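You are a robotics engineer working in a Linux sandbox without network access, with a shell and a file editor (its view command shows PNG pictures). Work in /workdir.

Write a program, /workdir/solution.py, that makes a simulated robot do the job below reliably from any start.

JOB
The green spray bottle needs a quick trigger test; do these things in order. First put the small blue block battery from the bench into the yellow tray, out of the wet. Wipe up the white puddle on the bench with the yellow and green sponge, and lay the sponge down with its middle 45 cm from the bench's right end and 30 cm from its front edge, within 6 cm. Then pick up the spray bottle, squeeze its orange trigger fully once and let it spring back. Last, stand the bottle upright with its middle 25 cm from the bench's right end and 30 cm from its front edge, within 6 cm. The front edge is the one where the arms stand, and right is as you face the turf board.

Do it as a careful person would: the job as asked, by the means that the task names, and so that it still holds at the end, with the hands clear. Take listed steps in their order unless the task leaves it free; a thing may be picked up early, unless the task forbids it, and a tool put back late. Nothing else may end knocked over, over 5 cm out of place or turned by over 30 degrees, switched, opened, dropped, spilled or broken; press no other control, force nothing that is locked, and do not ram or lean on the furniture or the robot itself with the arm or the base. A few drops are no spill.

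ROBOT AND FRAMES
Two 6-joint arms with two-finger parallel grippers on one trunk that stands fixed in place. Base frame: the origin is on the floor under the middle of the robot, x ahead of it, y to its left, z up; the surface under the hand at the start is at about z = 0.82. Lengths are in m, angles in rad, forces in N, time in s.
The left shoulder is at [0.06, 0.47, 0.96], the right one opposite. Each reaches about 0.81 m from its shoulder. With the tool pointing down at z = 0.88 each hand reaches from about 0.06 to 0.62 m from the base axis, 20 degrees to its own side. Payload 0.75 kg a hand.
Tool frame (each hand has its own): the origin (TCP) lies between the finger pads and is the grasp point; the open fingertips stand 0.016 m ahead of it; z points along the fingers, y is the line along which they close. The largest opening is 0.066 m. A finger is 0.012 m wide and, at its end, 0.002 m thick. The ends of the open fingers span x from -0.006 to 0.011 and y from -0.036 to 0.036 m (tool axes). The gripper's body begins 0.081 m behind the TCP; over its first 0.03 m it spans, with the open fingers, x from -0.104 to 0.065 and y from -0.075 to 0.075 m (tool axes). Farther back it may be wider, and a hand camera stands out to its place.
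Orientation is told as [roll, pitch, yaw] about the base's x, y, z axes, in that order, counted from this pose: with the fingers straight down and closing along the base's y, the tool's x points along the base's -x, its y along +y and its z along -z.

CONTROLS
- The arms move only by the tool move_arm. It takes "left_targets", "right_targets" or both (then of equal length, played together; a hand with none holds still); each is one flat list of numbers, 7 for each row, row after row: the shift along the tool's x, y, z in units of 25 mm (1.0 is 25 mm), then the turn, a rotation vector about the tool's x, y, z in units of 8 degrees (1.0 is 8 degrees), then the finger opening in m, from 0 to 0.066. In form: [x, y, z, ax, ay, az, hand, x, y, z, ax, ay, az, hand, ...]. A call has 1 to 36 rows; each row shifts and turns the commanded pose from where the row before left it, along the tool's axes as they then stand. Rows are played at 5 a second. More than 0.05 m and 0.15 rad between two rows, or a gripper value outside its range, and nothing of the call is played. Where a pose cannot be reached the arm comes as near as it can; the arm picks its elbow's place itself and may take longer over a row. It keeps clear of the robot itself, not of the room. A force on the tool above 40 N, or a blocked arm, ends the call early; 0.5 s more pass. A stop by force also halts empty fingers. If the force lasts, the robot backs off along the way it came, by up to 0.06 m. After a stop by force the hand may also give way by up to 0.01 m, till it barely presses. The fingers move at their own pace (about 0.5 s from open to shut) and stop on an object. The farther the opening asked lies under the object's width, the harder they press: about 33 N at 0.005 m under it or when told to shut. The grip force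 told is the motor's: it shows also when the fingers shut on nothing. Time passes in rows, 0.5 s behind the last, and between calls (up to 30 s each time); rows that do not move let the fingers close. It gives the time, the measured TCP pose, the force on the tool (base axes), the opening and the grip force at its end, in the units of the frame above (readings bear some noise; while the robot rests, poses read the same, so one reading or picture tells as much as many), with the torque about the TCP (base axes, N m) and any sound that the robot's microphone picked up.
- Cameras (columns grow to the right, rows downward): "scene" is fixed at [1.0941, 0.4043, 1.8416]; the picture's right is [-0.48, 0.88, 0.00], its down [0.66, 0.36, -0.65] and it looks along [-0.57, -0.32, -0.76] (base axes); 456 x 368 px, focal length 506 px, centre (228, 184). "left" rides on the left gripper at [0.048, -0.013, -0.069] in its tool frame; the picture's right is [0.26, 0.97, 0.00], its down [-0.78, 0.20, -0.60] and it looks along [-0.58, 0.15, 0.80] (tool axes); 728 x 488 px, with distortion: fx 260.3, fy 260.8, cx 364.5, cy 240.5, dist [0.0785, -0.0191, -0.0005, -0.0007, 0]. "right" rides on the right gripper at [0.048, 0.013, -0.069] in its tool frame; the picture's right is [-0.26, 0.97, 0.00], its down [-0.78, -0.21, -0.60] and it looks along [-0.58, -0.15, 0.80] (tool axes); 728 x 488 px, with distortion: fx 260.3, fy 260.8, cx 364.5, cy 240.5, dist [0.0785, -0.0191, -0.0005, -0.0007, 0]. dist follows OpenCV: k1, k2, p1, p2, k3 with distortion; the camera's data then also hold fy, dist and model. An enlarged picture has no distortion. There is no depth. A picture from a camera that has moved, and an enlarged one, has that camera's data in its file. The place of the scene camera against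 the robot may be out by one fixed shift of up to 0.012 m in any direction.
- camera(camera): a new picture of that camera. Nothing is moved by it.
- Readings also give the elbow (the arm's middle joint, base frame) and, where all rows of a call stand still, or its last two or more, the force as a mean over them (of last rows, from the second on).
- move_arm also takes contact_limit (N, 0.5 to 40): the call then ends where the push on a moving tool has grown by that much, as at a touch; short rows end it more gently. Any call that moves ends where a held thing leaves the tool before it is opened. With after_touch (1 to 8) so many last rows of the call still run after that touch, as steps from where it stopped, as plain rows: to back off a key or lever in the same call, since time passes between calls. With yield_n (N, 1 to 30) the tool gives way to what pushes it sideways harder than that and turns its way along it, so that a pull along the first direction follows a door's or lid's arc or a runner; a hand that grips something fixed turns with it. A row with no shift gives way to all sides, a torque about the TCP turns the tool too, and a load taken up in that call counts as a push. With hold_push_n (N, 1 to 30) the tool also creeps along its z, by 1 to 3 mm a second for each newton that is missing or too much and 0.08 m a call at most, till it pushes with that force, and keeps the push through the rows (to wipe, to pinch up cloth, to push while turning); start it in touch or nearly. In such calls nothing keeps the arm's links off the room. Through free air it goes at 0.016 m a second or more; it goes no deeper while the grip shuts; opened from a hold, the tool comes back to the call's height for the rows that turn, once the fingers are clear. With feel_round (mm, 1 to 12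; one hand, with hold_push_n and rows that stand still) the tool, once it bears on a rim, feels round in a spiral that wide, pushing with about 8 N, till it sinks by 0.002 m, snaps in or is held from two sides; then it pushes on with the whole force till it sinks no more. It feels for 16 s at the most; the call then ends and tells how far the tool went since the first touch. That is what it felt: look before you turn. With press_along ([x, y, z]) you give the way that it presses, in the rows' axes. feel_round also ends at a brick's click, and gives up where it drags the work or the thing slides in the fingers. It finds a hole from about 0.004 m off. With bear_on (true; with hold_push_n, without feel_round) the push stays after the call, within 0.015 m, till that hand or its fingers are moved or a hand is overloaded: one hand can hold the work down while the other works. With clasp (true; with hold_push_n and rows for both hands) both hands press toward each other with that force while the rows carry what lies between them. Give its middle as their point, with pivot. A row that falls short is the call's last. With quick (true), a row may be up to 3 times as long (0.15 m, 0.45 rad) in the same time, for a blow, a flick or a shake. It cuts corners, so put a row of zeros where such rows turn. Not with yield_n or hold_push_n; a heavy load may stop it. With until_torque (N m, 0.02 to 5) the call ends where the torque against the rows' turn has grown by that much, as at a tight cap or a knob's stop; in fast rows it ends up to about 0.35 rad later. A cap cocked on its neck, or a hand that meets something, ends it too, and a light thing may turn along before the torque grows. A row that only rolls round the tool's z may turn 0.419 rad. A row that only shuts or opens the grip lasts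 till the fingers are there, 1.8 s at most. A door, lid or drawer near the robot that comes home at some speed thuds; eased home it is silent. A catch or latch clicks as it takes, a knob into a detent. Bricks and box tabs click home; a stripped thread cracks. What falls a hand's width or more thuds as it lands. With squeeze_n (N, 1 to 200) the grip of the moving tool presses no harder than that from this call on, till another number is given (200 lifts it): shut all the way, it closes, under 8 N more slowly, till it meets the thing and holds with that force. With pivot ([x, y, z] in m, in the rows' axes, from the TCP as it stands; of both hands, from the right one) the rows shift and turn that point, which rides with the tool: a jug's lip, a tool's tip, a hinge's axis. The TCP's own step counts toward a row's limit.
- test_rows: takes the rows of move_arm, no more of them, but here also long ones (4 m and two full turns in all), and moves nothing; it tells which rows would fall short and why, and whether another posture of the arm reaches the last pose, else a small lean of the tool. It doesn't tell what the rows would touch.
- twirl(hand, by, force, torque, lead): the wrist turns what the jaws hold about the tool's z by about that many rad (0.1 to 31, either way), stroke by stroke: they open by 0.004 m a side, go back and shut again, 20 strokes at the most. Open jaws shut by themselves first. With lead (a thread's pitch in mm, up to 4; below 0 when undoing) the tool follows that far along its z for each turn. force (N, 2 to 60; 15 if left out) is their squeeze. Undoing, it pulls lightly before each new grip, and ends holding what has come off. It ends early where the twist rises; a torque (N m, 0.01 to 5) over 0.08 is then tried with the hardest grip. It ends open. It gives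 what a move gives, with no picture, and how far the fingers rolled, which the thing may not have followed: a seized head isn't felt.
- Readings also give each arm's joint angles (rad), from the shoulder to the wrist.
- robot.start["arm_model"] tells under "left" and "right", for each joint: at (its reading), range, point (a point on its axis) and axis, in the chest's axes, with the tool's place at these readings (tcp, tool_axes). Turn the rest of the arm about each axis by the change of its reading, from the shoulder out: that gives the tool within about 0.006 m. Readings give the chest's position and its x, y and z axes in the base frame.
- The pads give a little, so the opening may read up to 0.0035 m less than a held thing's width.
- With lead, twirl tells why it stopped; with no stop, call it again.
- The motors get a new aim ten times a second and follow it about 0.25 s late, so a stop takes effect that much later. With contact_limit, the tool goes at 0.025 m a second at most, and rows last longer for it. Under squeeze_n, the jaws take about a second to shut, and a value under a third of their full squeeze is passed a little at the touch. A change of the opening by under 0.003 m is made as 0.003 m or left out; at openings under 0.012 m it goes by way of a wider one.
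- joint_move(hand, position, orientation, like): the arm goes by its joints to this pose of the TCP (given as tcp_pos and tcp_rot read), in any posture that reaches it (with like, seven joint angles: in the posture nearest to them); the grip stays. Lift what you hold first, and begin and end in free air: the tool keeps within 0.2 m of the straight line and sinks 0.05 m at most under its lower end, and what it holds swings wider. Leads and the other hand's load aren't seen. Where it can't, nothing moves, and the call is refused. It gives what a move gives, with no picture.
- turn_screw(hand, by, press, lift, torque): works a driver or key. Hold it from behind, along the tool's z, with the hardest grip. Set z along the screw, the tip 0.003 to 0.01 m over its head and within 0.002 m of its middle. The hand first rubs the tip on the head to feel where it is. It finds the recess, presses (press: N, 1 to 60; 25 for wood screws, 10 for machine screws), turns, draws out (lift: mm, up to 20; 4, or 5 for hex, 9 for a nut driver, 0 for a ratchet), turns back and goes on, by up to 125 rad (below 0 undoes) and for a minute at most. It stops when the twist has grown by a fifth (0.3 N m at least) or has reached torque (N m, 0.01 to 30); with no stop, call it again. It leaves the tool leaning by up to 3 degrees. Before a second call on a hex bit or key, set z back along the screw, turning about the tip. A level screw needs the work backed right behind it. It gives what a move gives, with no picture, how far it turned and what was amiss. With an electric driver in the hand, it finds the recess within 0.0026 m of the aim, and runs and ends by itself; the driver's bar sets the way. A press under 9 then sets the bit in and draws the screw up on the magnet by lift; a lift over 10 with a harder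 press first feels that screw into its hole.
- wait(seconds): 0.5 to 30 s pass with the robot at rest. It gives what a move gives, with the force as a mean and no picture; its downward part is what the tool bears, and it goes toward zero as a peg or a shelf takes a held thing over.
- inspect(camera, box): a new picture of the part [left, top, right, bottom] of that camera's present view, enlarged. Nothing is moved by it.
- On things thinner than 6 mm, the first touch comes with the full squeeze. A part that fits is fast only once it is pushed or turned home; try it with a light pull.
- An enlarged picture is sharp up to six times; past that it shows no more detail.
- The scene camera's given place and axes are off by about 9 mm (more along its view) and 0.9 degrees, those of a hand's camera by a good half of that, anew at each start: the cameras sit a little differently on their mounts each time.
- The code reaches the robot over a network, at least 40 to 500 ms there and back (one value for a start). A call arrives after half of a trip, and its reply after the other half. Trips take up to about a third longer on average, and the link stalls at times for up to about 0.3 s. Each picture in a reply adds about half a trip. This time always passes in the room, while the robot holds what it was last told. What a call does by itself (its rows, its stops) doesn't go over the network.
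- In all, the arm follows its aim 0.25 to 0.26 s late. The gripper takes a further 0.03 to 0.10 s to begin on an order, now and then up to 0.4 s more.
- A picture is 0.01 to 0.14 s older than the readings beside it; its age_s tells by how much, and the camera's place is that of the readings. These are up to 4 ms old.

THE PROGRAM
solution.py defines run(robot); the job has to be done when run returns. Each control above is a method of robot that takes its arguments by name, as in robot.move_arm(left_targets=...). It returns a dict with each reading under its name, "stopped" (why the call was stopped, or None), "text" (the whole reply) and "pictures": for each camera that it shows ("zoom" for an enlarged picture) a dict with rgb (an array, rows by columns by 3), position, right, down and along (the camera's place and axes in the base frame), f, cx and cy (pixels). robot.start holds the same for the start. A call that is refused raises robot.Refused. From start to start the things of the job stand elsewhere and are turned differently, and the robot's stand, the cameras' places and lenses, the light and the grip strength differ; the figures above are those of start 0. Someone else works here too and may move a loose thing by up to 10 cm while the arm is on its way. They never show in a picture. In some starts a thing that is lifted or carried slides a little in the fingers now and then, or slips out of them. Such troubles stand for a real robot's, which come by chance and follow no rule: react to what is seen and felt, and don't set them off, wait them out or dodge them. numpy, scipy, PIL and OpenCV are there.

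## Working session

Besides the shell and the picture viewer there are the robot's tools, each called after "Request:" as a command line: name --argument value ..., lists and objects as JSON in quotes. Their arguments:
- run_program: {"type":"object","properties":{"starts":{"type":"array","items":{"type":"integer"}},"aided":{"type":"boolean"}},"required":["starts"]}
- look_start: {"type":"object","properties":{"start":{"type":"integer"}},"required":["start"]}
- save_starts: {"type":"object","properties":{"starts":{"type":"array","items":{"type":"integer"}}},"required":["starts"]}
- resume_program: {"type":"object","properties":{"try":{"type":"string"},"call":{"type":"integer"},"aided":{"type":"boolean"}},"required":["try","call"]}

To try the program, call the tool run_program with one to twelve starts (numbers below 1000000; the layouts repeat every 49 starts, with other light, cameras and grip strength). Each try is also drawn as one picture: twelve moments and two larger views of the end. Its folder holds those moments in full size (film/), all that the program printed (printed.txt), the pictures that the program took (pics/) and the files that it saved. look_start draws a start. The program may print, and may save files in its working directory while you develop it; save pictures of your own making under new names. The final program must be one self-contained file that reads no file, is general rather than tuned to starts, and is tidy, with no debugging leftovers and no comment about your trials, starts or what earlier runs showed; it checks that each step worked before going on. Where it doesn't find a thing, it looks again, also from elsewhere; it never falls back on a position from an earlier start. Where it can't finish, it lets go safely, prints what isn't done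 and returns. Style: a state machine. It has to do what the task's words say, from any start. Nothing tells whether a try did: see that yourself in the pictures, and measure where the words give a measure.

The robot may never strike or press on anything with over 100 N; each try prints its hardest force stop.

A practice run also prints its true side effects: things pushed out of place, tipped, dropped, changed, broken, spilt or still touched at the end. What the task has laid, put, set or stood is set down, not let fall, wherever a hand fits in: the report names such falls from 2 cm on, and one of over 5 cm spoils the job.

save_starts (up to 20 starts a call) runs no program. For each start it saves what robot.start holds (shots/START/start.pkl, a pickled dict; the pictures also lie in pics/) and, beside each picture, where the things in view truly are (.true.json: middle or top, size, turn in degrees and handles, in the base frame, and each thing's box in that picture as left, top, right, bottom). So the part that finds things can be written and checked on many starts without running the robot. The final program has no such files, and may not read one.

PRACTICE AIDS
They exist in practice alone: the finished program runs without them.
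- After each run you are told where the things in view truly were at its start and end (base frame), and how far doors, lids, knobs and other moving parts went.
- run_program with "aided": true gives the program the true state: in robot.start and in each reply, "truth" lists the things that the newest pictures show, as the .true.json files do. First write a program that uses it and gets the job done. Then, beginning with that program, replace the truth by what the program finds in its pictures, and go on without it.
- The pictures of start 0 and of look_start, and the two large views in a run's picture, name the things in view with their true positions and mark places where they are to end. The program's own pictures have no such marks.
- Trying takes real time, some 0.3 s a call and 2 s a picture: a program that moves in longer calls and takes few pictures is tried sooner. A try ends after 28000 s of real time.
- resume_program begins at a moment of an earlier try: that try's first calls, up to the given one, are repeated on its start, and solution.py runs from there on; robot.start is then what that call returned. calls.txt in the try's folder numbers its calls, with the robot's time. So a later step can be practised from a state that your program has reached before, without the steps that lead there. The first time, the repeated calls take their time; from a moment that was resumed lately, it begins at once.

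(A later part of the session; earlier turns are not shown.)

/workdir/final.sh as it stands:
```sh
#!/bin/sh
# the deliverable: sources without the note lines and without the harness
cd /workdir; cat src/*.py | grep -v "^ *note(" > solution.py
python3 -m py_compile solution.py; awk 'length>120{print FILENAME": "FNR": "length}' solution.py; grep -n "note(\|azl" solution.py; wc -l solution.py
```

Request:
run_program --starts '[5,8,11,16,17,18]'

```text
start 5: the program ran to its end; ended at 219 s after 124 calls; force stops 0; side effects: sponge was laid on the spill, not wiped over it; picture: runs/030_start5/film.png
truly, at the start (base frame, m): block battery middle [0.56, -0.015, 0.828], turned -95.0 degrees; samples tray middle [0.515, 0.26, 0.84], turned 57.0 degrees; sponge middle [0.321, 0.198, 0.836]; bench top top [0.565, 0.37, 0.82], turned -90.0 degrees; small spray bottle trigger middle [0.317, -0.141, 1.0], turned to -0.0 degrees (shut 0.0, open 20.0); small spray bottle middle [0.347, -0.149, 0.932], turned -15.0 degrees; barbed joiner middle [0.472, 0.252, 0.831], turned 65.0 degrees; barbed elbow middle [0.514, 0.216, 0.831], turned 57.0 degrees; filter head middle [0.669, -0.13, 0.917], turned -90.0 degrees; sprinkler cap with the brown nozzle middle [0.674, -0.035, 0.946], turned -90.0 degrees; sprinkler riser with the brown nozzle middle [0.674, -0.035, 0.9], slid to -0.0 (shut 0.0, open 0.08); filter bowl middle [0.669, -0.13, 0.861], turned -90.0 degrees; tall pop-up sprinkler middle [0.674, -0.035, 0.88], turned -90.0 degrees; barbed end stop middle [0.512, 0.309, 0.831], turned 47.0 degrees; barbed tee middle [0.55, 0.271, 0.831], turned 57.0 degrees; sprinkler cap with the green nozzle middle [0.679, 0.035, 0.911], turned -90.0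 degrees
truly, at the end (base frame, m): block battery middle [0.56, -0.015, 0.828], turned -95.0 degrees; samples tray middle [0.515, 0.26, 0.84], turned 57.0 degrees; sponge middle [0.321, 0.198, 0.836]; bench top top [0.565, 0.37, 0.82], turned -90.0 degrees; small spray bottle trigger middle [0.453, -0.172, 1.0], turned to -0.0 degrees (shut 0.0, open 20.0); small spray bottle middle [0.479, -0.156, 0.932], turned 31.0 degrees; pipe offcut middle [0.349, 0.45, 0.828], turned -90.0 degrees; barbed joiner middle [0.472, 0.252, 0.831], turned 65.0 degrees; barbed end stop middle [0.512, 0.309, 0.831], turned 47.0 degrees; barbed elbow middle [0.514, 0.216, 0.831], turned 57.0 degrees; barbed tee middle [0.55, 0.271, 0.831], turned 57.0 degrees
truly, parts that move: small spray bottle trigger turns from 0 (shut) to 20 (open) degrees: -0 at the start, -0 to -0 on the way, -0 at the end; sprinkler riser with the brown nozzle slides from 0 (shut) to 80 (open) mm: -0 at the start, -0 to -0 on the way, -0 at the end; sprinkler riser with the green nozzle slides from 0 (shut) to 45 (open) mm: -0 at the start, -0 to -0 on the way, -0 at the end; blue tap lever turns from 0 (shut) to 90 (open) degrees: 0 at the start, 0 to 0 on the way, 0 at the end; drip line bleed lever turns from 0 (shut) to 90 (open) degrees: 0 at the start, 0 to 0 on the way, 0 at the end; drip line diaphragm stem slides from 0 (shut) to 6 (open) mm: -0 at the start, -0 to -0 on the way, -0 at the end

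start 8: the program ran to its end; ended at 274 s after 179 calls; force stops 0; side effects: sponge was laid on the spill, not wiped over it; picture: runs/030_start8/film.png
truly, at the start (base frame, m): block battery middle [0.454, 0.185, 0.828], turned -30.0 degrees; samples tray middle [0.437, 0.318, 0.84], turned -175.0 degrees; sponge middle [0.339, 0.115, 0.836]; bench top top [0.565, 0.37, 0.82], turned -90.0 degrees; small spray bottle trigger middle [0.286, -0.261, 1.0], turned to -0.0 degrees (shut 0.0, open 20.0); small spray bottle middle [0.258, -0.25, 0.932], turned 159.0 degrees; barbed end stop middle [0.401, 0.285, 0.831], turned 175.0 degrees; barbed joiner middle [0.47, 0.289, 0.831], turned -167.0 degrees; barbed tee middle [0.407, 0.338, 0.831], turned -175.0 degrees; barbed elbow middle [0.473, 0.344, 0.831], turned -175.0 degrees; pipe offcut middle [0.362, 0.45, 0.828], turned -90.0 degrees; catch cup middle [0.677, 0.14, 0.868], turned -90.0 degrees; sprinkler cap with the green nozzle middle [0.692, 0.035, 0.911], turned -90.0 degrees; sprinkler cap with the brown nozzle middle [0.687, -0.035, 0.946], turned -90.0 degrees; sprinkler riser with the green nozzle middle [0.692, 0.035, 0.882], slid to -0.0 (shut 0.0, open 0.045); filter head middle [0.682, -0.13, 0.917], turned -90.0 degrees
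truly, at the end (base frame, m): block battery middle [0.454, 0.185, 0.828], turned -30.0 degrees; samples tray middle [0.437, 0.318, 0.84], turned -175.0 degrees; sponge middle [0.339, 0.115, 0.836]; bench top top [0.565, 0.37, 0.82], turned -90.0 degrees; small spray bottle trigger middle [0.519, -0.137, 1.0], turned to -0.0 degrees (shut 0.0, open 20.0); small spray bottle middle [0.492, -0.152, 0.932], turned -150.0 degrees; pipe offcut middle [0.362, 0.45, 0.828], turned -90.0 degrees; barbed tee middle [0.407, 0.338, 0.831], turned -175.0 degrees; barbed end stop middle [0.401, 0.285, 0.831], turned 175.0 degrees; barbed elbow middle [0.473, 0.344, 0.831], turned -175.0 degrees; barbed joiner middle [0.47, 0.289, 0.831], turned -167.0 degrees; measuring jug middle [0.31, 0.685, 0.892], turned -90.0 degrees
truly, parts that move: small spray bottle trigger turns from 0 (shut) to 20 (open) degrees: -0 at the start, -0 to -0 on the way, -0 at the end; sprinkler riser with the green nozzle slides from 0 (shut) to 45 (open) mm: -0 at the start, -0 to -0 on the way, -0 at the end; sprinkler riser with the brown nozzle slides from 0 (shut) to 80 (open) mm: -0 at the start, -0 to -0 on the way, -0 at the end; blue tap lever turns from 0 (shut) to 90 (open) degrees: 0 at the start, 0 to 0 on the way, 0 at the end
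topple: the bottle has slid down in the fingers

start 11: the program ran to its end; ended at 212 s after 130 calls; force stops 0; side effects: sponge was laid on the spill, not wiped over it; picture: runs/030_start11/film.png
truly, at the start (base frame, m): block battery middle [0.61, 0.119, 0.828], turned -144.0 degrees; samples tray middle [0.557, 0.285, 0.84], turned -40.0 degrees; sponge middle [0.283, 0.164, 0.836]; bench top top [0.615, 0.37, 0.82], turned -90.0 degrees; small spray bottle trigger middle [0.29, -0.117, 1.0], turned to -0.0 degrees (shut 0.0, open 20.0); small spray bottle middle [0.288, -0.086, 0.932], turned 93.0 degrees; barbed elbow middle [0.513, 0.292, 0.831], turned -40.0 degrees; sprinkler cap with the brown nozzle middle [0.718, -0.035, 0.946], turned -90.0 degrees; filter head middle [0.713, -0.13, 0.917], turned -90.0 degrees; barbed tee middle [0.564, 0.249, 0.831], turned -40.0 degrees; sprinkler riser with the brown nozzle middle [0.718, -0.035, 0.9], slid to -0.0 (shut 0.0, open 0.08); tall pop-up sprinkler middle [0.718, -0.035, 0.88], turned -90.0 degrees; pipe offcut middle [0.393, 0.45, 0.828], turned -90.0 degrees; sprinkler cap with the green nozzle middle [0.723, 0.035, 0.911], turned -90.0 degrees; barbed joiner middle [0.554, 0.329, 0.831], turned -32.0 degrees; filter bowl middle [0.713, -0.13, 0.861], turned -90.0 degrees
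truly, at the end (base frame, m): block battery middle [0.61, 0.119, 0.828], turned -144.0 degrees; samples tray middle [0.557, 0.285, 0.84], turned -40.0 degrees; sponge middle [0.283, 0.164, 0.836]; bench top top [0.615, 0.37, 0.82], turned -90.0 degrees; small spray bottle trigger middle [0.503, -0.162, 1.0], turned to -0.0 degrees (shut 0.0, open 20.0); small spray bottle middle [0.529, -0.147, 0.932], turned 31.0 degrees; pipe offcut middle [0.393, 0.45, 0.828], turned -90.0 degrees; barbed elbow middle [0.513, 0.292, 0.831], turned -40.0 degrees; measuring jug middle [0.36, 0.685, 0.892], turned -90.0 degrees; barbed joiner middle [0.554, 0.329, 0.831], turned -32.0 degrees; barbed tee middle [0.564, 0.249, 0.831], turned -40.0 degrees
truly, parts that move: small spray bottle trigger turns from 0 (shut) to 20 (open) degrees: -0 at the start, -0 to -0 on the way, -0 at the end; sprinkler riser with the brown nozzle slides from 0 (shut) to 80 (open) mm: -0 at the start, -0 to -0 on the way, -0 at the end; sprinkler riser with the green nozzle slides from 0 (shut) to 45 (open) mm: -0 at the start, -0 to -0 on the way, -0 at the end
raise_bottle: the bottle is not in sight

start 16: the program ran to its end; ended at 202 s after 129 calls; force stops 0; side effects: sponge was laid on the spill, not wiped over it; picture: runs/030_start16/film.png
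truly, at the start (base frame, m): block battery middle [0.517, 0.109, 0.828], turned -7.0 degrees; samples tray middle [0.591, 0.239, 0.84], turned 101.0 degrees; sponge middle [0.3, 0.199, 0.836]; bench top top [0.615, 0.37, 0.82], turned -90.0 degrees; small spray bottle trigger middle [0.327, -0.179, 1.0], turned to -0.0 degrees (shut 0.0, open 20.0); small spray bottle middle [0.331, -0.21, 0.932], turned -83.0 degrees; measuring jug middle [0.36, 0.685, 0.892], turned -90.0 degrees; insulating tape middle [0.545, 0.685, 0.829], turned -90.0 degrees; cross screwdriver middle [0.545, 0.87, 0.835], turned -86.0 degrees; pipe offcut middle [0.413, 0.45, 0.828], turned -90.0 degrees; station module middle [0.656, 0.73, 0.837], turned -93.0 degrees; station module middle [0.668, 0.794, 0.837], turned -76.0 degrees; station module middle [0.653, 0.86, 0.837], turned -96.0 degrees
truly, at the end (base frame, m): block battery middle [0.517, 0.109, 0.828], turned -7.0 degrees; samples tray middle [0.591, 0.239, 0.84], turned 101.0 degrees; sponge middle [0.3, 0.199, 0.836]; bench top top [0.615, 0.37, 0.82], turned -90.0 degrees; small spray bottle trigger middle [0.571, -0.139, 1.0], turned to -0.0 degrees (shut 0.0, open 20.0); small spray bottle middle [0.544, -0.154, 0.933], turned -149.0 degrees; pipe offcut middle [0.413, 0.45, 0.828], turned -90.0 degrees; measuring jug middle [0.36, 0.685, 0.892], turned -90.0 degrees; barbed end stop middle [0.555, 0.272, 0.831], turned 91.0 degrees
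truly, parts that move: small spray bottle trigger turns from 0 (shut) to 20 (open) degrees: -0 at the start, -0 to -0 on the way, -0 at the end; sprinkler riser with the brown nozzle slides from 0 (shut) to 80 (open) mm: -0 at the start, -0 to -0 on the way, -0 at the end; sprinkler riser with the green nozzle slides from 0 (shut) to 45 (open) mm: -0 at the start, -0 to -0 on the way, -0 at the end; drip line bleed lever turns from 0 (shut) to 90 (open) degrees: 0 at the start, 0 to 0 on the way, 0 at the end

start 17: the program ran to its end; ended at 294 s after 159 calls; force stops 0; side effects: sponge was laid on the spill, not wiped over it; picture: runs/030_start17/film.png
truly, at the start (base frame, m): block battery middle [0.516, -0.091, 0.828], turned -19.0 degrees; samples tray middle [0.514, 0.284, 0.84], turned -57.0 degrees; sponge middle [0.408, 0.098, 0.836]; small spray bottle trigger middle [0.405, -0.281, 1.0], turned to -0.0 degrees (shut 0.0, open 20.0); small spray bottle middle [0.436, -0.284, 0.932], turned -6.0 degrees; barbed tee middle [0.51, 0.248, 0.831], turned -57.0 degrees; barbed elbow middle [0.474, 0.304, 0.831], turned -58.0 degrees; barbed end stop middle [0.56, 0.267, 0.831], turned -67.0 degrees; pipe offcut middle [0.38, 0.4, 0.828], turned -90.0 degrees; barbed joiner middle [0.525, 0.326, 0.831], turned -49.0 degrees; filter head middle [0.7, -0.18, 0.917], turned -90.0 degrees; sprinkler cap with the brown nozzle middle [0.705, -0.085, 0.946], turned -90.0 degrees; sprinkler riser with the brown nozzle middle [0.705, -0.085, 0.9], slid to -0.0 (shut 0.0, open 0.08); catch cup middle [0.695, 0.09, 0.868], turned -90.0 degrees; sprinkler cap with the green nozzle middle [0.71, -0.015, 0.911], turned -90.0 degrees
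truly, at the end (base frame, m): block battery middle [0.516, -0.091, 0.828], turned -19.0 degrees; samples tray middle [0.514, 0.284, 0.84], turned -57.0 degrees; sponge middle [0.408, 0.098, 0.836]; bench top top [0.615, 0.32, 0.82], turned -90.0 degrees; small spray bottle trigger middle [0.51, -0.218, 1.0], turned to -0.0 degrees (shut 0.0, open 20.0); small spray bottle middle [0.536, -0.203, 0.932], turned 31.0 degrees; pipe offcut middle [0.38, 0.4, 0.828], turned -90.0 degrees; barbed elbow middle [0.474, 0.304, 0.831], turned -58.0 degrees; barbed joiner middle [0.525, 0.326, 0.831], turned -49.0 degrees; barbed tee middle [0.51, 0.248, 0.831], turned -57.0 degrees; barbed end stop middle [0.56, 0.267, 0.831], turned -67.0 degrees
truly, parts that move: small spray bottle trigger turns from 0 (shut) to 20 (open) degrees: -0 at the start, -0 to -0 on the way, -0 at the end; sprinkler riser with the brown nozzle slides from 0 (shut) to 80 (open) mm: -0 at the start, -0 to -0 on the way, -0 at the end; sprinkler riser with the green nozzle slides from 0 (shut) to 45 (open) mm: -0 at the start, -0 to -0 on the way, -0 at the end
pick_fallen: the right arm stopped in row 6 (right hand): the held thing left the tool; the commanded pose is now the measured one
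raise_bottle: the bottle is not in sight

start 18: the program ran to its end; ended at 274 s after 159 calls; force stops 0; side effects: sponge was laid on the spill, not wiped over it; picture: runs/030_start18/film.png
truly, at the start (base frame, m): block battery middle [0.531, -0.01, 0.828], turned -83.0 degrees; samples tray middle [0.484, 0.313, 0.84], turned 149.0 degrees; sponge middle [0.299, 0.123, 0.836]; small spray bottle trigger middle [0.258, -0.108, 1.0], turned to -0.0 degrees (shut 0.0, open 20.0); small spray bottle middle [0.249, -0.138, 0.932], turned -107.0 degrees; barbed end stop middle [0.435, 0.308, 0.831], turned 139.0 degrees; barbed joiner middle [0.493, 0.27, 0.831], turned 157.0 degrees; barbed tee middle [0.472, 0.347, 0.831], turned 149.0 degrees; barbed elbow middle [0.528, 0.313, 0.831], turned 148.0 degrees; filter head middle [0.683, -0.13, 0.917], turned -90.0 degrees; pipe offcut middle [0.363, 0.45, 0.828], turned -90.0 degrees; catch cup middle [0.678, 0.14, 0.868], turned -90.0 degrees; sprinkler cap with the brown nozzle middle [0.688, -0.035, 0.946], turned -90.0 degrees; sprinkler cap with the green nozzle middle [0.693, 0.035, 0.911], turned -90.0 degrees; filter bowl middle [0.683, -0.13, 0.861], turned -90.0 degrees; sprinkler riser with the brown nozzle middle [0.688, -0.035, 0.9], slid to -0.0 (shut 0.0, open 0.08)
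truly, at the end (base frame, m): block battery middle [0.531, -0.01, 0.828], turned -83.0 degrees; samples tray middle [0.484, 0.313, 0.84], turned 149.0 degrees; sponge middle [0.299, 0.123, 0.836]; bench top top [0.565, 0.37, 0.82], turned -90.0 degrees; small spray bottle trigger middle [0.52, -0.136, 1.0], turned to -0.0 degrees (shut 0.0, open 20.0); small spray bottle middle [0.493, -0.15, 0.932], turned -151.0 degrees; pipe offcut middle [0.363, 0.45, 0.828], turned -90.0 degrees; barbed end stop middle [0.435, 0.308, 0.831], turned 139.0 degrees; barbed tee middle [0.472, 0.347, 0.831], turned 149.0 degrees; barbed joiner middle [0.493, 0.27, 0.831], turned 157.0 degrees; barbed elbow middle [0.528, 0.313, 0.831], turned 148.0 degrees
truly, parts that move: small spray bottle trigger turns from 0 (shut) to 20 (open) degrees: -0 at the start, -0 to -0 on the way, -0 at the end; sprinkler riser with the brown nozzle slides from 0 (shut) to 80 (open) mm: -0 at the start, -0 to -0 on the way, -0 at the end; sprinkler riser with the green nozzle slides from 0 (shut) to 45 (open) mm: -0 at the start, -0 to -0 on the way, -0 at the end; blue tap lever turns from 0 (shut) to 90 (open) degrees: 0 at the start, 0 to 0 on the way, 0 at the end; red mains valve lever turns from 0 (shut) to 90 (open) degrees: -0 at the start, -0 to -0 on the way, -0 at the end
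topple: the bottle has slid down in the fingers
raise_bottle: the bottle is not in sight
```

```bash
cd /workdir; ./final.sh; python3 lint.py; rm -rf old/src_031; cp -r src old/src_031; cp solution.py old/solution_031.py; md5sum solution.py; tail -5 solution.py
```

```text
1891 solution.py
undefined set()
0e43d58ac545a9f13b113dfceb25d506  solution.py
            self.withdraw(hand)


def run(robot):
    Job(robot).run()
```

Request:
run_program --starts '[212,213,214,215,216,217,218,219,220,221,222,223]'

```text
start 212: the program ran to its end; ended at 252 s after 154 calls; force stops 0; side effects: none; picture: runs/031_start212/film.png
truly, at the start (base frame, m): block battery middle [0.517, 0.109, 0.828], turned -7.0 degrees; samples tray middle [0.591, 0.239, 0.84], turned 101.0 degrees; sponge middle [0.3, 0.199, 0.836]; bench top top [0.615, 0.37, 0.82], turned -90.0 degrees; small spray bottle trigger middle [0.327, -0.179, 1.0], turned to -0.0 degrees (shut 0.0, open 20.0); small spray bottle middle [0.331, -0.21, 0.932], turned -83.0 degrees; measuring jug middle [0.36, 0.685, 0.892], turned -90.0 degrees; insulating tape middle [0.545, 0.685, 0.829], turned -90.0 degrees; cross screwdriver middle [0.545, 0.87, 0.835], turned -86.0 degrees; pipe offcut middle [0.413, 0.45, 0.828], turned -90.0 degrees; station module middle [0.656, 0.73, 0.837], turned -93.0 degrees; station module middle [0.668, 0.794, 0.837], turned -76.0 degrees; station module middle [0.653, 0.86, 0.837], turned -96.0 degrees
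truly, at the end (base frame, m): block battery middle [0.595, 0.231, 0.831], turned 101.0 degrees; samples tray middle [0.591, 0.239, 0.84], turned 101.0 degrees; sponge middle [0.54, 0.045, 0.836]; bench top top [0.615, 0.37, 0.82], turned -90.0 degrees; small spray bottle trigger middle [0.571, -0.133, 1.0], turned to -0.0 degrees (shut 0.0, open 20.0); small spray bottle middle [0.545, -0.148, 0.932], turned -150.0 degrees; pipe offcut middle [0.413, 0.45, 0.828], turned -90.0 degrees; measuring jug middle [0.36, 0.685, 0.892], turned -90.0 degrees; barbed end stop middle [0.555, 0.272, 0.831], turned 91.0 degrees
truly, parts that move: small spray bottle trigger turns from 0 (shut) to 20 (open) degrees: -0 at the start, -0 to 20 on the way, -0 at the end; sprinkler riser with the brown nozzle slides from 0 (shut) to 80 (open) mm: -0 at the start, -0 to -0 on the way, -0 at the end; sprinkler riser with the green nozzle slides from 0 (shut) to 45 (open) mm: -0 at the start, -0 to -0 on the way, -0 at the end; drip line bleed lever turns from 0 (shut) to 90 (open) degrees: 0 at the start, 0 to 0 on the way, 0 at the end

start 213: the program ran to its end; ended at 285 s after 170 calls; force stops 0; side effects: battery new was dropped, not set down; sponge was laid on the spill, not wiped over it; block battery was let fall 6 cm into its place; picture: runs/031_start213/film.png
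truly, at the start (base frame, m): block battery middle [0.516, -0.091, 0.828], turned -19.0 degrees; samples tray middle [0.514, 0.284, 0.84], turned -57.0 degrees; sponge middle [0.408, 0.098, 0.836]; bench top top [0.615, 0.32, 0.82], turned -90.0 degrees; small spray bottle trigger middle [0.405, -0.281, 1.0], turned to -0.0 degrees (shut 0.0, open 20.0); small spray bottle middle [0.436, -0.284, 0.932], turned -6.0 degrees; barbed tee middle [0.51, 0.248, 0.831], turned -57.0 degrees; barbed elbow middle [0.474, 0.304, 0.831], turned -58.0 degrees; filter head middle [0.7, -0.18, 0.917], turned -90.0 degrees; sprinkler cap with the brown nozzle middle [0.705, -0.085, 0.946], turned -90.0 degrees; barbed end stop middle [0.56, 0.267, 0.831], turned -67.0 degrees; pipe offcut middle [0.38, 0.4, 0.828], turned -90.0 degrees; barbed joiner middle [0.525, 0.326, 0.831], turned -49.0 degrees; sprinkler riser with the brown nozzle middle [0.705, -0.085, 0.9], slid to -0.0 (shut 0.0, open 0.08)
truly, at the end (base frame, m): block battery middle [0.401, 0.151, 0.842], turned 37.0 degrees; samples tray middle [0.514, 0.284, 0.84], turned -57.0 degrees; sponge middle [0.408, 0.097, 0.836]; bench top top [0.615, 0.32, 0.82], turned -90.0 degrees; small spray bottle trigger middle [0.405, -0.281, 1.0], turned to -0.0 degrees (shut 0.0, open 20.0); small spray bottle middle [0.436, -0.284, 0.932], turned -6.0 degrees; pipe offcut middle [0.38, 0.4, 0.828], turned -90.0 degrees; barbed elbow middle [0.474, 0.304, 0.831], turned -58.0 degrees; barbed joiner middle [0.525, 0.326, 0.831], turned -49.0 degrees; barbed tee middle [0.51, 0.248, 0.831], turned -57.0 degrees; barbed end stop middle [0.56, 0.267, 0.831], turned -67.0 degrees
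truly, parts that move: small spray bottle trigger turns from 0 (shut) to 20 (open) degrees: -0 at the start, -0 to -0 on the way, -0 at the end; sprinkler riser with the brown nozzle slides from 0 (shut) to 80 (open) mm: -0 at the start, -0 to -0 on the way, -0 at the end; sprinkler riser with the green nozzle slides from 0 (shut) to 45 (open) mm: -0 at the start, -0 to -0 on the way, -0 at the end
pick_battery: the battery has left the fingers
stow_battery: the left arm stopped in row 10 (left hand): the held thing left the tool; the commanded pose is now the measured one
not done: put the battery into the tray
not done: wipe up the puddle
not done: lay the sponge in its place
not done: squeeze the trigger
not done: stand the bottle in its place

start 214: the program ran to its end; ended at 267 s after 161 calls; force stops 0; side effects: none; picture: runs/031_start214/film.png
truly, at the start (base frame, m): block battery middle [0.531, -0.01, 0.828], turned -83.0 degrees; samples tray middle [0.484, 0.313, 0.84], turned 149.0 degrees; sponge middle [0.299, 0.123, 0.836]; bench top top [0.565, 0.37, 0.82], turned -90.0 degrees; small spray bottle trigger middle [0.258, -0.108, 1.0], turned to -0.0 degrees (shut 0.0, open 20.0); small spray bottle middle [0.249, -0.138, 0.932], turned -107.0 degrees; filter head middle [0.683, -0.13, 0.917], turned -90.0 degrees; barbed end stop middle [0.435, 0.308, 0.831], turned 139.0 degrees; sprinkler cap with the brown nozzle middle [0.688, -0.035, 0.946], turned -90.0 degrees; barbed joiner middle [0.493, 0.27, 0.831], turned 157.0 degrees; sprinkler riser with the brown nozzle middle [0.688, -0.035, 0.9], slid to -0.0 (shut 0.0, open 0.08); filter bowl middle [0.683, -0.13, 0.861], turned -90.0 degrees; tall pop-up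 sprinkler middle [0.688, -0.035, 0.88], turned -90.0 degrees; sprinkler cap with the green nozzle middle [0.693, 0.035, 0.911], turned -90.0 degrees; sprinkler riser with the green nozzle middle [0.693, 0.035, 0.882], slid to -0.0 (shut 0.0, open 0.045); barbed tee middle [0.472, 0.347, 0.831], turned 149.0 degrees
truly, at the end (base frame, m): block battery middle [0.494, 0.309, 0.831], turned -105.0 degrees; samples tray middle [0.486, 0.312, 0.84], turned 149.0 degrees; sponge middle [0.496, 0.055, 0.836]; bench top top [0.565, 0.37, 0.82], turned -90.0 degrees; small spray bottle trigger middle [0.522, -0.143, 1.0], turned to -0.0 degrees (shut 0.0, open 20.0); small spray bottle middle [0.496, -0.157, 0.932], turned -151.0 degrees; pipe offcut middle [0.363, 0.45, 0.828], turned -90.0 degrees; barbed end stop middle [0.438, 0.307, 0.831], turned 139.0 degrees; barbed tee middle [0.474, 0.346, 0.831], turned 147.0 degrees; barbed joiner middle [0.495, 0.269, 0.831], turned 157.0 degrees; barbed elbow middle [0.531, 0.312, 0.831], turned 149.0 degrees
truly, parts that move: small spray bottle trigger turns from 0 (shut) to 20 (open) degrees: -0 at the start, -0 to 20 on the way, -0 at the end; sprinkler riser with the brown nozzle slides from 0 (shut) to 80 (open) mm: -0 at the start, -0 to -0 on the way, -0 at the end; sprinkler riser with the green nozzle slides from 0 (shut) to 45 (open) mm: -0 at the start, -0 to -0 on the way, -0 at the end

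start 215: the program ran to its end; ended at 287 s after 179 calls; force stops 0; side effects: none; picture: runs/031_start215/film.png
truly, at the start (base frame, m): block battery middle [0.612, 0.096, 0.828], turned -100.0 degrees; samples tray middle [0.544, 0.301, 0.84], turned -157.0 degrees; sponge middle [0.352, 0.251, 0.836]; bench top top [0.615, 0.37, 0.82], turned -90.0 degrees; small spray bottle trigger middle [0.316, -0.164, 1.0], turned to -0.0 degrees (shut 0.0, open 20.0); small spray bottle middle [0.334, -0.188, 0.932], turned -53.0 degrees; barbed end stop middle [0.52, 0.259, 0.831], turned -167.0 degrees; barbed tee middle [0.509, 0.311, 0.831], turned -157.0 degrees; barbed joiner middle [0.584, 0.283, 0.831], turned -149.0 degrees; pipe offcut middle [0.409, 0.45, 0.828], turned -90.0 degrees; barbed elbow middle [0.57, 0.337, 0.831], turned -157.0 degrees; catch cup middle [0.724, 0.14, 0.868], turned -90.0 degrees
truly, at the end (base frame, m): block battery middle [0.568, 0.309, 0.831], turned -97.0 degrees; samples tray middle [0.545, 0.301, 0.84], turned -157.0 degrees; sponge middle [0.549, 0.05, 0.836]; bench top top [0.615, 0.37, 0.82], turned -90.0 degrees; small spray bottle trigger middle [0.578, -0.141, 1.0], turned to -0.0 degrees (shut 0.0, open 20.0); small spray bottle middle [0.551, -0.156, 0.932], turned -150.0 degrees; pipe offcut middle [0.409, 0.45, 0.828], turned -90.0 degrees; barbed tee middle [0.511, 0.311, 0.831], turned -157.0 degrees; barbed end stop middle [0.521, 0.258, 0.831], turned -167.0 degrees; barbed elbow middle [0.571, 0.338, 0.831], turned -156.0 degrees; barbed joiner middle [0.586, 0.283, 0.831], turned -149.0 degrees
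truly, parts that move: small spray bottle trigger turns from 0 (shut) to 20 (open) degrees: -0 at the start, -0 to 20 on the way, -0 at the end; sprinkler riser with the brown nozzle slides from 0 (shut) to 80 (open) mm: -0 at the start, -0 to -0 on the way, -0 at the end; sprinkler riser with the green nozzle slides from 0 (shut) to 45 (open) mm: -0 at the start, -0 to -0 on the way, -0 at the end; drip line bleed lever turns from 0 (shut) to 90 (open) degrees: 0 at the start, 0 to 0 on the way, 0 at the end
squeeze_trigger: the bottle has slid down in the fingers

start 216: the program ran to its end; ended at 364 s after 202 calls; force stops 0; side effects: none; picture: runs/031_start216/film.png
truly, at the start (base frame, m): block battery middle [0.582, -0.057, 0.828], turned 158.0 degrees; samples tray middle [0.58, 0.247, 0.84], turned -3.0 degrees; sponge middle [0.444, 0.091, 0.836]; bench top top [0.615, 0.27, 0.82], turned -90.0 degrees; small spray bottle trigger middle [0.273, -0.305, 1.0], turned to -0.0 degrees (shut 0.0, open 20.0); small spray bottle middle [0.278, -0.274, 0.932], turned 81.0 degrees; barbed elbow middle [0.541, 0.226, 0.831], turned -3.0 degrees; pipe offcut middle [0.419, 0.35, 0.828], turned -90.0 degrees; barbed joiner middle [0.552, 0.28, 0.831], turned 5.0 degrees; barbed tee middle [0.607, 0.223, 0.831], turned -3.0 degrees; barbed end stop middle [0.62, 0.274, 0.831], turned -13.0 degrees; catch cup middle [0.734, 0.04, 0.868], turned -90.0 degrees; catch cup middle [0.741, 0.14, 0.868], turned -90.0 degrees
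truly, at the end (base frame, m): block battery middle [0.573, 0.241, 0.831], turned -107.0 degrees; samples tray middle [0.582, 0.246, 0.84], turned -3.0 degrees; sponge middle [0.524, -0.037, 0.836]; bench top top [0.615, 0.27, 0.82], turned -90.0 degrees; small spray bottle trigger middle [0.571, -0.24, 1.0], turned to -0.0 degrees (shut 0.0, open 20.0); small spray bottle middle [0.544, -0.255, 0.932], turned -150.0 degrees; measuring jug middle [0.36, 0.585, 0.892], turned -90.0 degrees; pipe offcut middle [0.419, 0.35, 0.828], turned -90.0 degrees; barbed joiner middle [0.554, 0.279, 0.831], turned 5.0 degrees; barbed elbow middle [0.543, 0.225, 0.831], turned -3.0 degrees; insulating tape middle [0.545, 0.585, 0.829], turned -90.0 degrees
truly, parts that move: small spray bottle trigger turns from 0 (shut) to 20 (open) degrees: -0 at the start, -0 to 20 on the way, -0 at the end; sprinkler riser with the brown nozzle slides from 0 (shut) to 80 (open) mm: -0 at the start, -0 to -0 on the way, -0 at the end; sprinkler riser with the green nozzle slides from 0 (shut) to 45 (open) mm: -0 at the start, -0 to -0 on the way, -0 at the end; station one bleed lever turns from 0 (shut) to 90 (open) degrees: 0 at the start, 0 to 0 on the way, 0 at the end; drip line bleed lever turns from 0 (shut) to 90 (open) degrees: 0 at the start, 0 to 0 on the way, 0 at the end; blue tap lever turns from 0 (shut) to 90 (open) degrees: 0 at the start, 0 to 0 on the way, 0 at the end; drip line diaphragm stem slides from 0 (shut) to 6 (open) mm: -0 at the start, -0 to -0 on the way, -0 at the end
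squeeze_trigger: the bottle has slid down in the fingers

start 217: the program ran to its end; ended at 275 s after 177 calls; force stops 0; side effects: none; picture: runs/031_start217/film.png
truly, at the start (base frame, m): block battery middle [0.618, 0.178, 0.828], turned 91.0 degrees; samples tray middle [0.643, 0.385, 0.84], turned 80.0 degrees; sponge middle [0.365, 0.175, 0.836]; bench top top [0.665, 0.42, 0.82], turned -90.0 degrees; small spray bottle trigger middle [0.439, -0.12, 1.0], turned to -0.0 degrees (shut 0.0, open 20.0); small spray bottle middle [0.408, -0.115, 0.932], turned 172.0 degrees; barbed joiner middle [0.606, 0.361, 0.831], turned 88.0 degrees; pipe offcut middle [0.466, 0.5, 0.828], turned -90.0 degrees; barbed elbow middle [0.659, 0.344, 0.831], turned 80.0 degrees; barbed end stop middle [0.621, 0.428, 0.831], turned 70.0 degrees
truly, at the end (base frame, m): block battery middle [0.642, 0.379, 0.831], turned 96.0 degrees; samples tray middle [0.645, 0.385, 0.84], turned 80.0 degrees; sponge middle [0.596, 0.105, 0.836]; bench top top [0.665, 0.42, 0.82], turned -90.0 degrees; small spray bottle trigger middle [0.608, -0.101, 1.0], turned to -0.0 degrees (shut 0.0, open 20.0); small spray bottle middle [0.582, -0.116, 0.932], turned -150.0 degrees; pipe offcut middle [0.466, 0.5, 0.828], turned -90.0 degrees; measuring jug middle [0.41, 0.735, 0.892], turned -90.0 degrees; barbed joiner middle [0.609, 0.361, 0.831], turned 89.0 degrees
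truly, parts that move: small spray bottle trigger turns from 0 (shut) to 20 (open) degrees: -0 at the start, -0 to 20 on the way, -0 at the end; sprinkler riser with the green nozzle slides from 0 (shut) to 45 (open) mm: -0 at the start, -0 to -0 on the way, -0 at the end; sprinkler riser with the brown nozzle slides from 0 (shut) to 80 (open) mm: -0 at the start, -0 to -0 on the way, -0 at the end; drip line bleed lever turns from 0 (shut) to 90 (open) degrees: 0 at the start, 0 to 0 on the way, 0 at the end; blue tap lever turns from 0 (shut) to 90 (open) degrees: 0 at the start, 0 to 0 on the way, 0 at the end

start 218: the program ran to its end; ended at 303 s after 148 calls; force stops 0; side effects: none; picture: runs/031_start218/film.png
truly, at the start (base frame, m): block battery middle [0.512, 0.001, 0.828], turned -127.0 degrees; samples tray middle [0.515, 0.258, 0.84], turned 11.0 degrees; sponge middle [0.288, 0.143, 0.836]; bench top top [0.615, 0.32, 0.82], turned -90.0 degrees; small spray bottle trigger middle [0.286, -0.293, 1.0], turned to -0.0 degrees (shut 0.0, open 20.0); small spray bottle middle [0.317, -0.289, 0.932], turned 7.0 degrees; barbed elbow middle [0.482, 0.228, 0.831], turned 11.0 degrees; barbed joiner middle [0.48, 0.284, 0.831], turned 19.0 degrees; barbed tee middle [0.547, 0.241, 0.831], turned 11.0 degrees; pipe offcut middle [0.38, 0.4, 0.828], turned -90.0 degrees; barbed end stop middle [0.548, 0.294, 0.831], turned 1.0 degrees; filter head middle [0.7, -0.18, 0.917], turned -90.0 degrees; sprinkler cap with the brown nozzle middle [0.705, -0.085, 0.946], turned -90.0 degrees
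truly, at the end (base frame, m): block battery middle [0.504, 0.25, 0.831], turned -166.0 degrees; samples tray middle [0.514, 0.257, 0.84], turned 11.0 degrees; sponge middle [0.545, 0.003, 0.836]; bench top top [0.615, 0.32, 0.82], turned -90.0 degrees; small spray bottle trigger middle [0.55, -0.193, 1.0], turned to -0.0 degrees (shut 0.0, open 20.0); small spray bottle middle [0.523, -0.209, 0.932], turned -150.0 degrees; pipe offcut middle [0.38, 0.4, 0.828], turned -90.0 degrees; barbed joiner middle [0.479, 0.283, 0.831], turned 18.0 degrees; barbed elbow middle [0.483, 0.227, 0.831], turned 7.0 degrees; barbed end stop middle [0.548, 0.294, 0.831], turned 1.0 degrees; barbed tee middle [0.549, 0.241, 0.831], turned 10.0 degrees
truly, parts that move: small spray bottle trigger turns from 0 (shut) to 20 (open) degrees: -0 at the start, -0 to 20 on the way, -0 at the end; sprinkler riser with the brown nozzle slides from 0 (shut) to 80 (open) mm: -0 at the start, -0 to -0 on the way, -0 at the end; sprinkler riser with the green nozzle slides from 0 (shut) to 45 (open) mm: -0 at the start, -0 to -0 on the way, -0 at the end

start 219: the program ran to its end; ended at 383 s after 232 calls; force stops 0; side effects: none; picture: runs/031_start219/film.png
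truly, at the start (base frame, m): block battery middle [0.632, 0.101, 0.828], turned -90.0 degrees; samples tray middle [0.585, 0.38, 0.84], turned -126.0 degrees; sponge middle [0.371, 0.319, 0.836]; bench top top [0.615, 0.42, 0.82], turned -90.0 degrees; small spray bottle trigger middle [0.279, -0.082, 1.0], turned to -0.0 degrees (shut 0.0, open 20.0); small spray bottle middle [0.281, -0.052, 0.932], turned 85.0 degrees; barbed tee middle [0.55, 0.37, 0.831], turned -126.0 degrees; barbed end stop middle [0.586, 0.331, 0.831], turned -136.0 degrees; pipe offcut middle [0.417, 0.5, 0.828], turned -90.0 degrees; barbed elbow middle [0.588, 0.424, 0.831], turned -126.0 degrees; barbed joiner middle [0.629, 0.386, 0.831], turned -118.0 degrees; filter head middle [0.737, -0.08, 0.917], turned -90.0 degrees; sprinkler cap with the brown nozzle middle [0.742, 0.015, 0.946], turned -90.0 degrees; sprinkler riser with the brown nozzle middle [0.742, 0.015, 0.9], slid to -0.0 (shut 0.0, open 0.08); filter bowl middle [0.737, -0.08, 0.861], turned -90.0 degrees; tall pop-up sprinkler middle [0.742, 0.015, 0.88], turned -90.0 degrees
truly, at the end (base frame, m): block battery middle [0.595, 0.393, 0.831], turned -124.0 degrees; samples tray middle [0.587, 0.38, 0.84], turned -126.0 degrees; sponge middle [0.542, 0.099, 0.836]; bench top top [0.615, 0.42, 0.82], turned -90.0 degrees; small spray bottle trigger middle [0.567, -0.075, 1.0], turned to -0.0 degrees (shut 0.0, open 20.0); small spray bottle middle [0.545, -0.096, 0.932], turned -135.0 degrees; pipe offcut middle [0.417, 0.5, 0.828], turned -90.0 degrees; barbed tee middle [0.552, 0.37, 0.831], turned -126.0 degrees; measuring jug middle [0.36, 0.735, 0.892], turned -90.0 degrees; barbed elbow middle [0.59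, 0.424, 0.831], turned -126.0 degrees; barbed end stop middle [0.588, 0.331, 0.831], turned -136.0 degrees
truly, parts that move: small spray bottle trigger turns from 0 (shut) to 20 (open) degrees: -0 at the start, -0 to 20 on the way, -0 at the end; sprinkler riser with the brown nozzle slides from 0 (shut) to 80 (open) mm: -0 at the start, -0 to -0 on the way, -0 at the end; sprinkler riser with the green nozzle slides from 0 (shut) to 45 (open) mm: -0 at the start, -0 to -0 on the way, -0 at the end; station one bleed lever turns from 0 (shut) to 90 (open) degrees: 0 at the start, 0 to 0 on the way, 0 at the end; drip line bleed lever turns from 0 (shut) to 90 (open) degrees: 0 at the start, 0 to 0 on the way, 0 at the end; blue tap lever turns from 0 (shut) to 90 (open) degrees: 0 at the start, 0 to 0 on the way, 0 at the end
wipe: the left arm stopped in row 5 (left hand): the held thing left the tool; the commanded pose is now the measured one

start 220: the program ran to its end; ended at 315 s after 196 calls; force stops 0; side effects: none; picture: runs/031_start220/film.png
truly, at the start (base frame, m): block battery middle [0.543, -0.076, 0.828], turned 46.0 degrees; samples tray middle [0.549, 0.301, 0.84], turned -88.0 degrees; sponge middle [0.299, 0.154, 0.836]; bench top top [0.615, 0.32, 0.82], turned -90.0 degrees; small spray bottle trigger middle [0.479, -0.356, 1.0], turned to -0.0 degrees (shut 0.0, open 20.0); small spray bottle middle [0.459, -0.332, 0.932], turned 130.0 degrees; barbed tee middle [0.527, 0.272, 0.831], turned -88.0 degrees; barbed end stop middle [0.58, 0.263, 0.831], turned -98.0 degrees; filter head middle [0.732, -0.18, 0.917], turned -90.0 degrees
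truly, at the end (base frame, m): block battery middle [0.553, 0.302, 0.831], turned 92.0 degrees; samples tray middle [0.55, 0.3, 0.84], turned -88.0 degrees; sponge middle [0.535, -0.011, 0.836]; bench top top [0.615, 0.32, 0.82], turned -90.0 degrees; small spray bottle trigger middle [0.573, -0.187, 1.0], turned to -0.0 degrees (shut 0.0, open 20.0); small spray bottle middle [0.547, -0.202, 0.932], turned -151.0 degrees; pipe offcut middle [0.412, 0.4, 0.828], turned -90.0 degrees; measuring jug middle [0.36, 0.635, 0.892], turned -90.0 degrees; barbed elbow middle [0.526, 0.337, 0.831], turned -88.0 degrees; barbed tee middle [0.527, 0.27, 0.831], turned -89.0 degrees; barbed joiner middle [0.582, 0.331, 0.831], turned -80.0 degrees; barbed end stop middle [0.581, 0.262, 0.831], turned -98.0 degrees
truly, parts that move: small spray bottle trigger turns from 0 (shut) to 20 (open) degrees: -0 at the start, -0 to 20 on the way, -0 at the end; sprinkler riser with the brown nozzle slides from 0 (shut) to 80 (open) mm: -0 at the start, -0 to -0 on the way, -0 at the end; sprinkler riser with the green nozzle slides from 0 (shut) to 45 (open) mm: -0 at the start, -0 to -0 on the way, -0 at the end
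pick_bottle: the bottle is not in sight
pick_bottle: the bottle is not in sight

start 221: the program ran to its end; ended at 236 s after 154 calls; force stops 0; side effects: none; picture: runs/031_start221/film.png
truly, at the start (base frame, m): block battery middle [0.603, 0.104, 0.828], turned 29.0 degrees; samples tray middle [0.465, 0.214, 0.84], turned -103.0 degrees; sponge middle [0.299, 0.252, 0.836]; bench top top [0.565, 0.37, 0.82], turned -90.0 degrees; small spray bottle trigger middle [0.288, -0.125, 1.0], turned to -0.0 degrees (shut 0.0, open 20.0); small spray bottle middle [0.306, -0.15, 0.932], turned -55.0 degrees; measuring jug middle [0.31, 0.685, 0.892], turned -90.0 degrees; insulating tape middle [0.495, 0.685, 0.829], turned -90.0 degrees; cross screwdriver middle [0.495, 0.87, 0.835], turned -86.0 degrees; filter head middle [0.687, -0.13, 0.917], turned -90.0 degrees; sprinkler cap with the brown nozzle middle [0.692, -0.035, 0.946], turned -90.0 degrees; filter bowl middle [0.687, -0.13, 0.861], turned -90.0 degrees; sprinkler riser with the brown nozzle middle [0.692, -0.035, 0.9], slid to -0.0 (shut 0.0, open 0.08); pipe offcut middle [0.367, 0.45, 0.828], turned -90.0 degrees; station module middle [0.606, 0.73, 0.837], turned -93.0 degrees; tall pop-up sprinkler middle [0.692, -0.035, 0.88], turned -90.0 degrees
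truly, at the end (base frame, m): block battery middle [0.465, 0.219, 0.831], turned 61.0 degrees; samples tray middle [0.467, 0.212, 0.84], turned -103.0 degrees; sponge middle [0.481, 0.03, 0.836]; bench top top [0.565, 0.37, 0.82], turned -90.0 degrees; small spray bottle trigger middle [0.521, -0.137, 1.0], turned to -0.0 degrees (shut 0.0, open 20.0); small spray bottle middle [0.495, -0.153, 0.932], turned -149.0 degrees; pipe offcut middle [0.367, 0.45, 0.828], turned -90.0 degrees; barbed elbow middle [0.453, 0.255, 0.831], turned -103.0 degrees; measuring jug middle [0.31, 0.685, 0.892], turned -90.0 degrees; barbed tee middle [0.438, 0.191, 0.831], turned -98.0 degrees; barbed joiner middle [0.505, 0.234, 0.831], turned -95.0 degrees; barbed end stop middle [0.487, 0.168, 0.831], turned -113.0 degrees
truly, parts that move: small spray bottle trigger turns from 0 (shut) to 20 (open) degrees: -0 at the start, -0 to 20 on the way, -0 at the end; sprinkler riser with the brown nozzle slides from 0 (shut) to 80 (open) mm: -0 at the start, -0 to -0 on the way, -0 at the end; sprinkler riser with the green nozzle slides from 0 (shut) to 45 (open) mm: -0 at the start, -0 to -0 on the way, -0 at the end; blue tap lever turns from 0 (shut) to 90 (open) degrees: 0 at the start, 0 to 0 on the way, 0 at the end; red mains valve lever turns from 0 (shut) to 90 (open) degrees: -0 at the start, -0 to -0 on the way, -0 at the end

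start 222: the program ran to its end; ended at 244 s after 153 calls; force stops 0; side effects: none; picture: runs/031_start222/film.png
truly, at the start (base frame, m): block battery middle [0.625, 0.099, 0.828], turned 84.0 degrees; samples tray middle [0.548, 0.254, 0.84], turned -156.0 degrees; sponge middle [0.373, 0.199, 0.836]; bench top top [0.615, 0.42, 0.82], turned -90.0 degrees; small spray bottle trigger middle [0.319, -0.265, 1.0], turned to -0.0 degrees (shut 0.0, open 20.0); small spray bottle middle [0.346, -0.249, 0.932], turned 30.0 degrees; barbed end stop middle [0.525, 0.211, 0.831], turned -166.0 degrees; barbed tee middle [0.513, 0.263, 0.831], turned -156.0 degrees; barbed joiner middle [0.589, 0.237, 0.831], turned -148.0 degrees; barbed elbow middle [0.573, 0.29, 0.831], turned -156.0 degrees; filter head middle [0.718, -0.08, 0.917], turned -90.0 degrees; sprinkler cap with the brown nozzle middle [0.723, 0.015, 0.946], turned -90.0 degrees; filter bowl middle [0.718, -0.08, 0.861], turned -90.0 degrees; sprinkler riser with the brown nozzle middle [0.723, 0.015, 0.9], slid to -0.0 (shut 0.0, open 0.08); tall pop-up sprinkler middle [0.723, 0.015, 0.88], turned -90.0 degrees
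truly, at the end (base frame, m): block battery middle [0.559, 0.26, 0.831], turned 26.0 degrees; samples tray middle [0.55, 0.253, 0.84], turned -156.0 degrees; sponge middle [0.543, 0.101, 0.836]; bench top top [0.615, 0.42, 0.82], turned -90.0 degrees; small spray bottle trigger middle [0.506, -0.128, 1.0], turned to -0.0 degrees (shut 0.0, open 20.0); small spray bottle middle [0.527, -0.105, 0.932], turned 47.0 degrees; barbed tee middle [0.515, 0.262, 0.831], turned -156.0 degrees; barbed end stop middle [0.527, 0.21, 0.831], turned -166.0 degrees; barbed elbow middle [0.576, 0.289, 0.831], turned -155.0 degrees
truly, parts that move: small spray bottle trigger turns from 0 (shut) to 20 (open) degrees: -0 at the start, -0 to 20 on the way, -0 at the end; sprinkler riser with the brown nozzle slides from 0 (shut) to 80 (open) mm: -0 at the start, -0 to -0 on the way, -0 at the end; sprinkler riser with the green nozzle slides from 0 (shut) to 45 (open) mm: -0 at the start, -0 to -0 on the way, -0 at the end; drip line bleed lever turns from 0 (shut) to 90 (open) degrees: 0 at the start, 0 to 0 on the way, 0 at the end

start 223: the program ran to its end; ended at 290 s after 183 calls; force stops 0; side effects: none; picture: runs/031_start223/film.png
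truly, at the start (base frame, m): block battery middle [0.626, 0.046, 0.828], turned 25.0 degrees; samples tray middle [0.535, 0.225, 0.84], turned -95.0 degrees; sponge middle [0.282, 0.212, 0.836]; bench top top [0.615, 0.37, 0.82], turned -90.0 degrees; small spray bottle trigger middle [0.346, -0.211, 1.0], turned to -0.0 degrees (shut 0.0, open 20.0); small spray bottle middle [0.373, -0.226, 0.932], turned -29.0 degrees; measuring jug middle [0.36, 0.685, 0.892], turned -90.0 degrees; insulating tape middle [0.545, 0.685, 0.829], turned -90.0 degrees; cross screwdriver middle [0.545, 0.87, 0.835], turned -86.0 degrees; pipe offcut middle [0.407, 0.45, 0.828], turned -90.0 degrees; station module middle [0.656, 0.73, 0.837], turned -93.0 degrees; filter head middle [0.727, -0.13, 0.917], turned -90.0 degrees; station module middle [0.668, 0.794, 0.837], turned -76.0 degrees; sprinkler cap with the brown nozzle middle [0.732, -0.035, 0.946], turned -90.0 degrees; station module middle [0.653, 0.86, 0.837], turned -96.0 degrees; barbed tee middle [0.51, 0.199, 0.831], turned -95.0 degrees
truly, at the end (base frame, m): block battery middle [0.537, 0.229, 0.831], turned 11.0 degrees; samples tray middle [0.537, 0.224, 0.84], turned -95.0 degrees; sponge middle [0.536, 0.04, 0.836]; bench top top [0.615, 0.37, 0.82], turned -90.0 degrees; small spray bottle trigger middle [0.56, -0.134, 1.0], turned to -0.0 degrees (shut 0.0, open 20.0); small spray bottle middle [0.534, -0.149, 0.932], turned -151.0 degrees; pipe offcut middle [0.407, 0.45, 0.828], turned -90.0 degrees; measuring jug middle [0.36, 0.685, 0.892], turned -90.0 degrees; barbed elbow middle [0.517, 0.264, 0.831], turned -95.0 degrees; barbed tee middle [0.512, 0.198, 0.831], turned -95.0 degrees; barbed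 joiner middle [0.571, 0.251, 0.831], turned -87.0 degrees
truly, parts that move: small spray bottle trigger turns from 0 (shut) to 20 (open) degrees: -0 at the start, -0 to 20 on the way, -0 at the end; sprinkler riser with the brown nozzle slides from 0 (shut) to 80 (open) mm: -0 at the start, -0 to -0 on the way, -0 at the end; sprinkler riser with the green nozzle slides from 0 (shut) to 45 (open) mm: -0 at the start, -0 to -0 on the way, -0 at the end; drip line bleed lever turns from 0 (shut) to 90 (open) degrees: 0 at the start, 0 to 0 on the way, 0 at the end; blue tap lever turns from 0 (shut) to 90 (open) degrees: 0 at the start, 0 to 0 on the way, 0 at the end
stow_battery: the left arm stopped in row 8 (left hand): the held thing left the tool; the commanded pose is now the measured one
```

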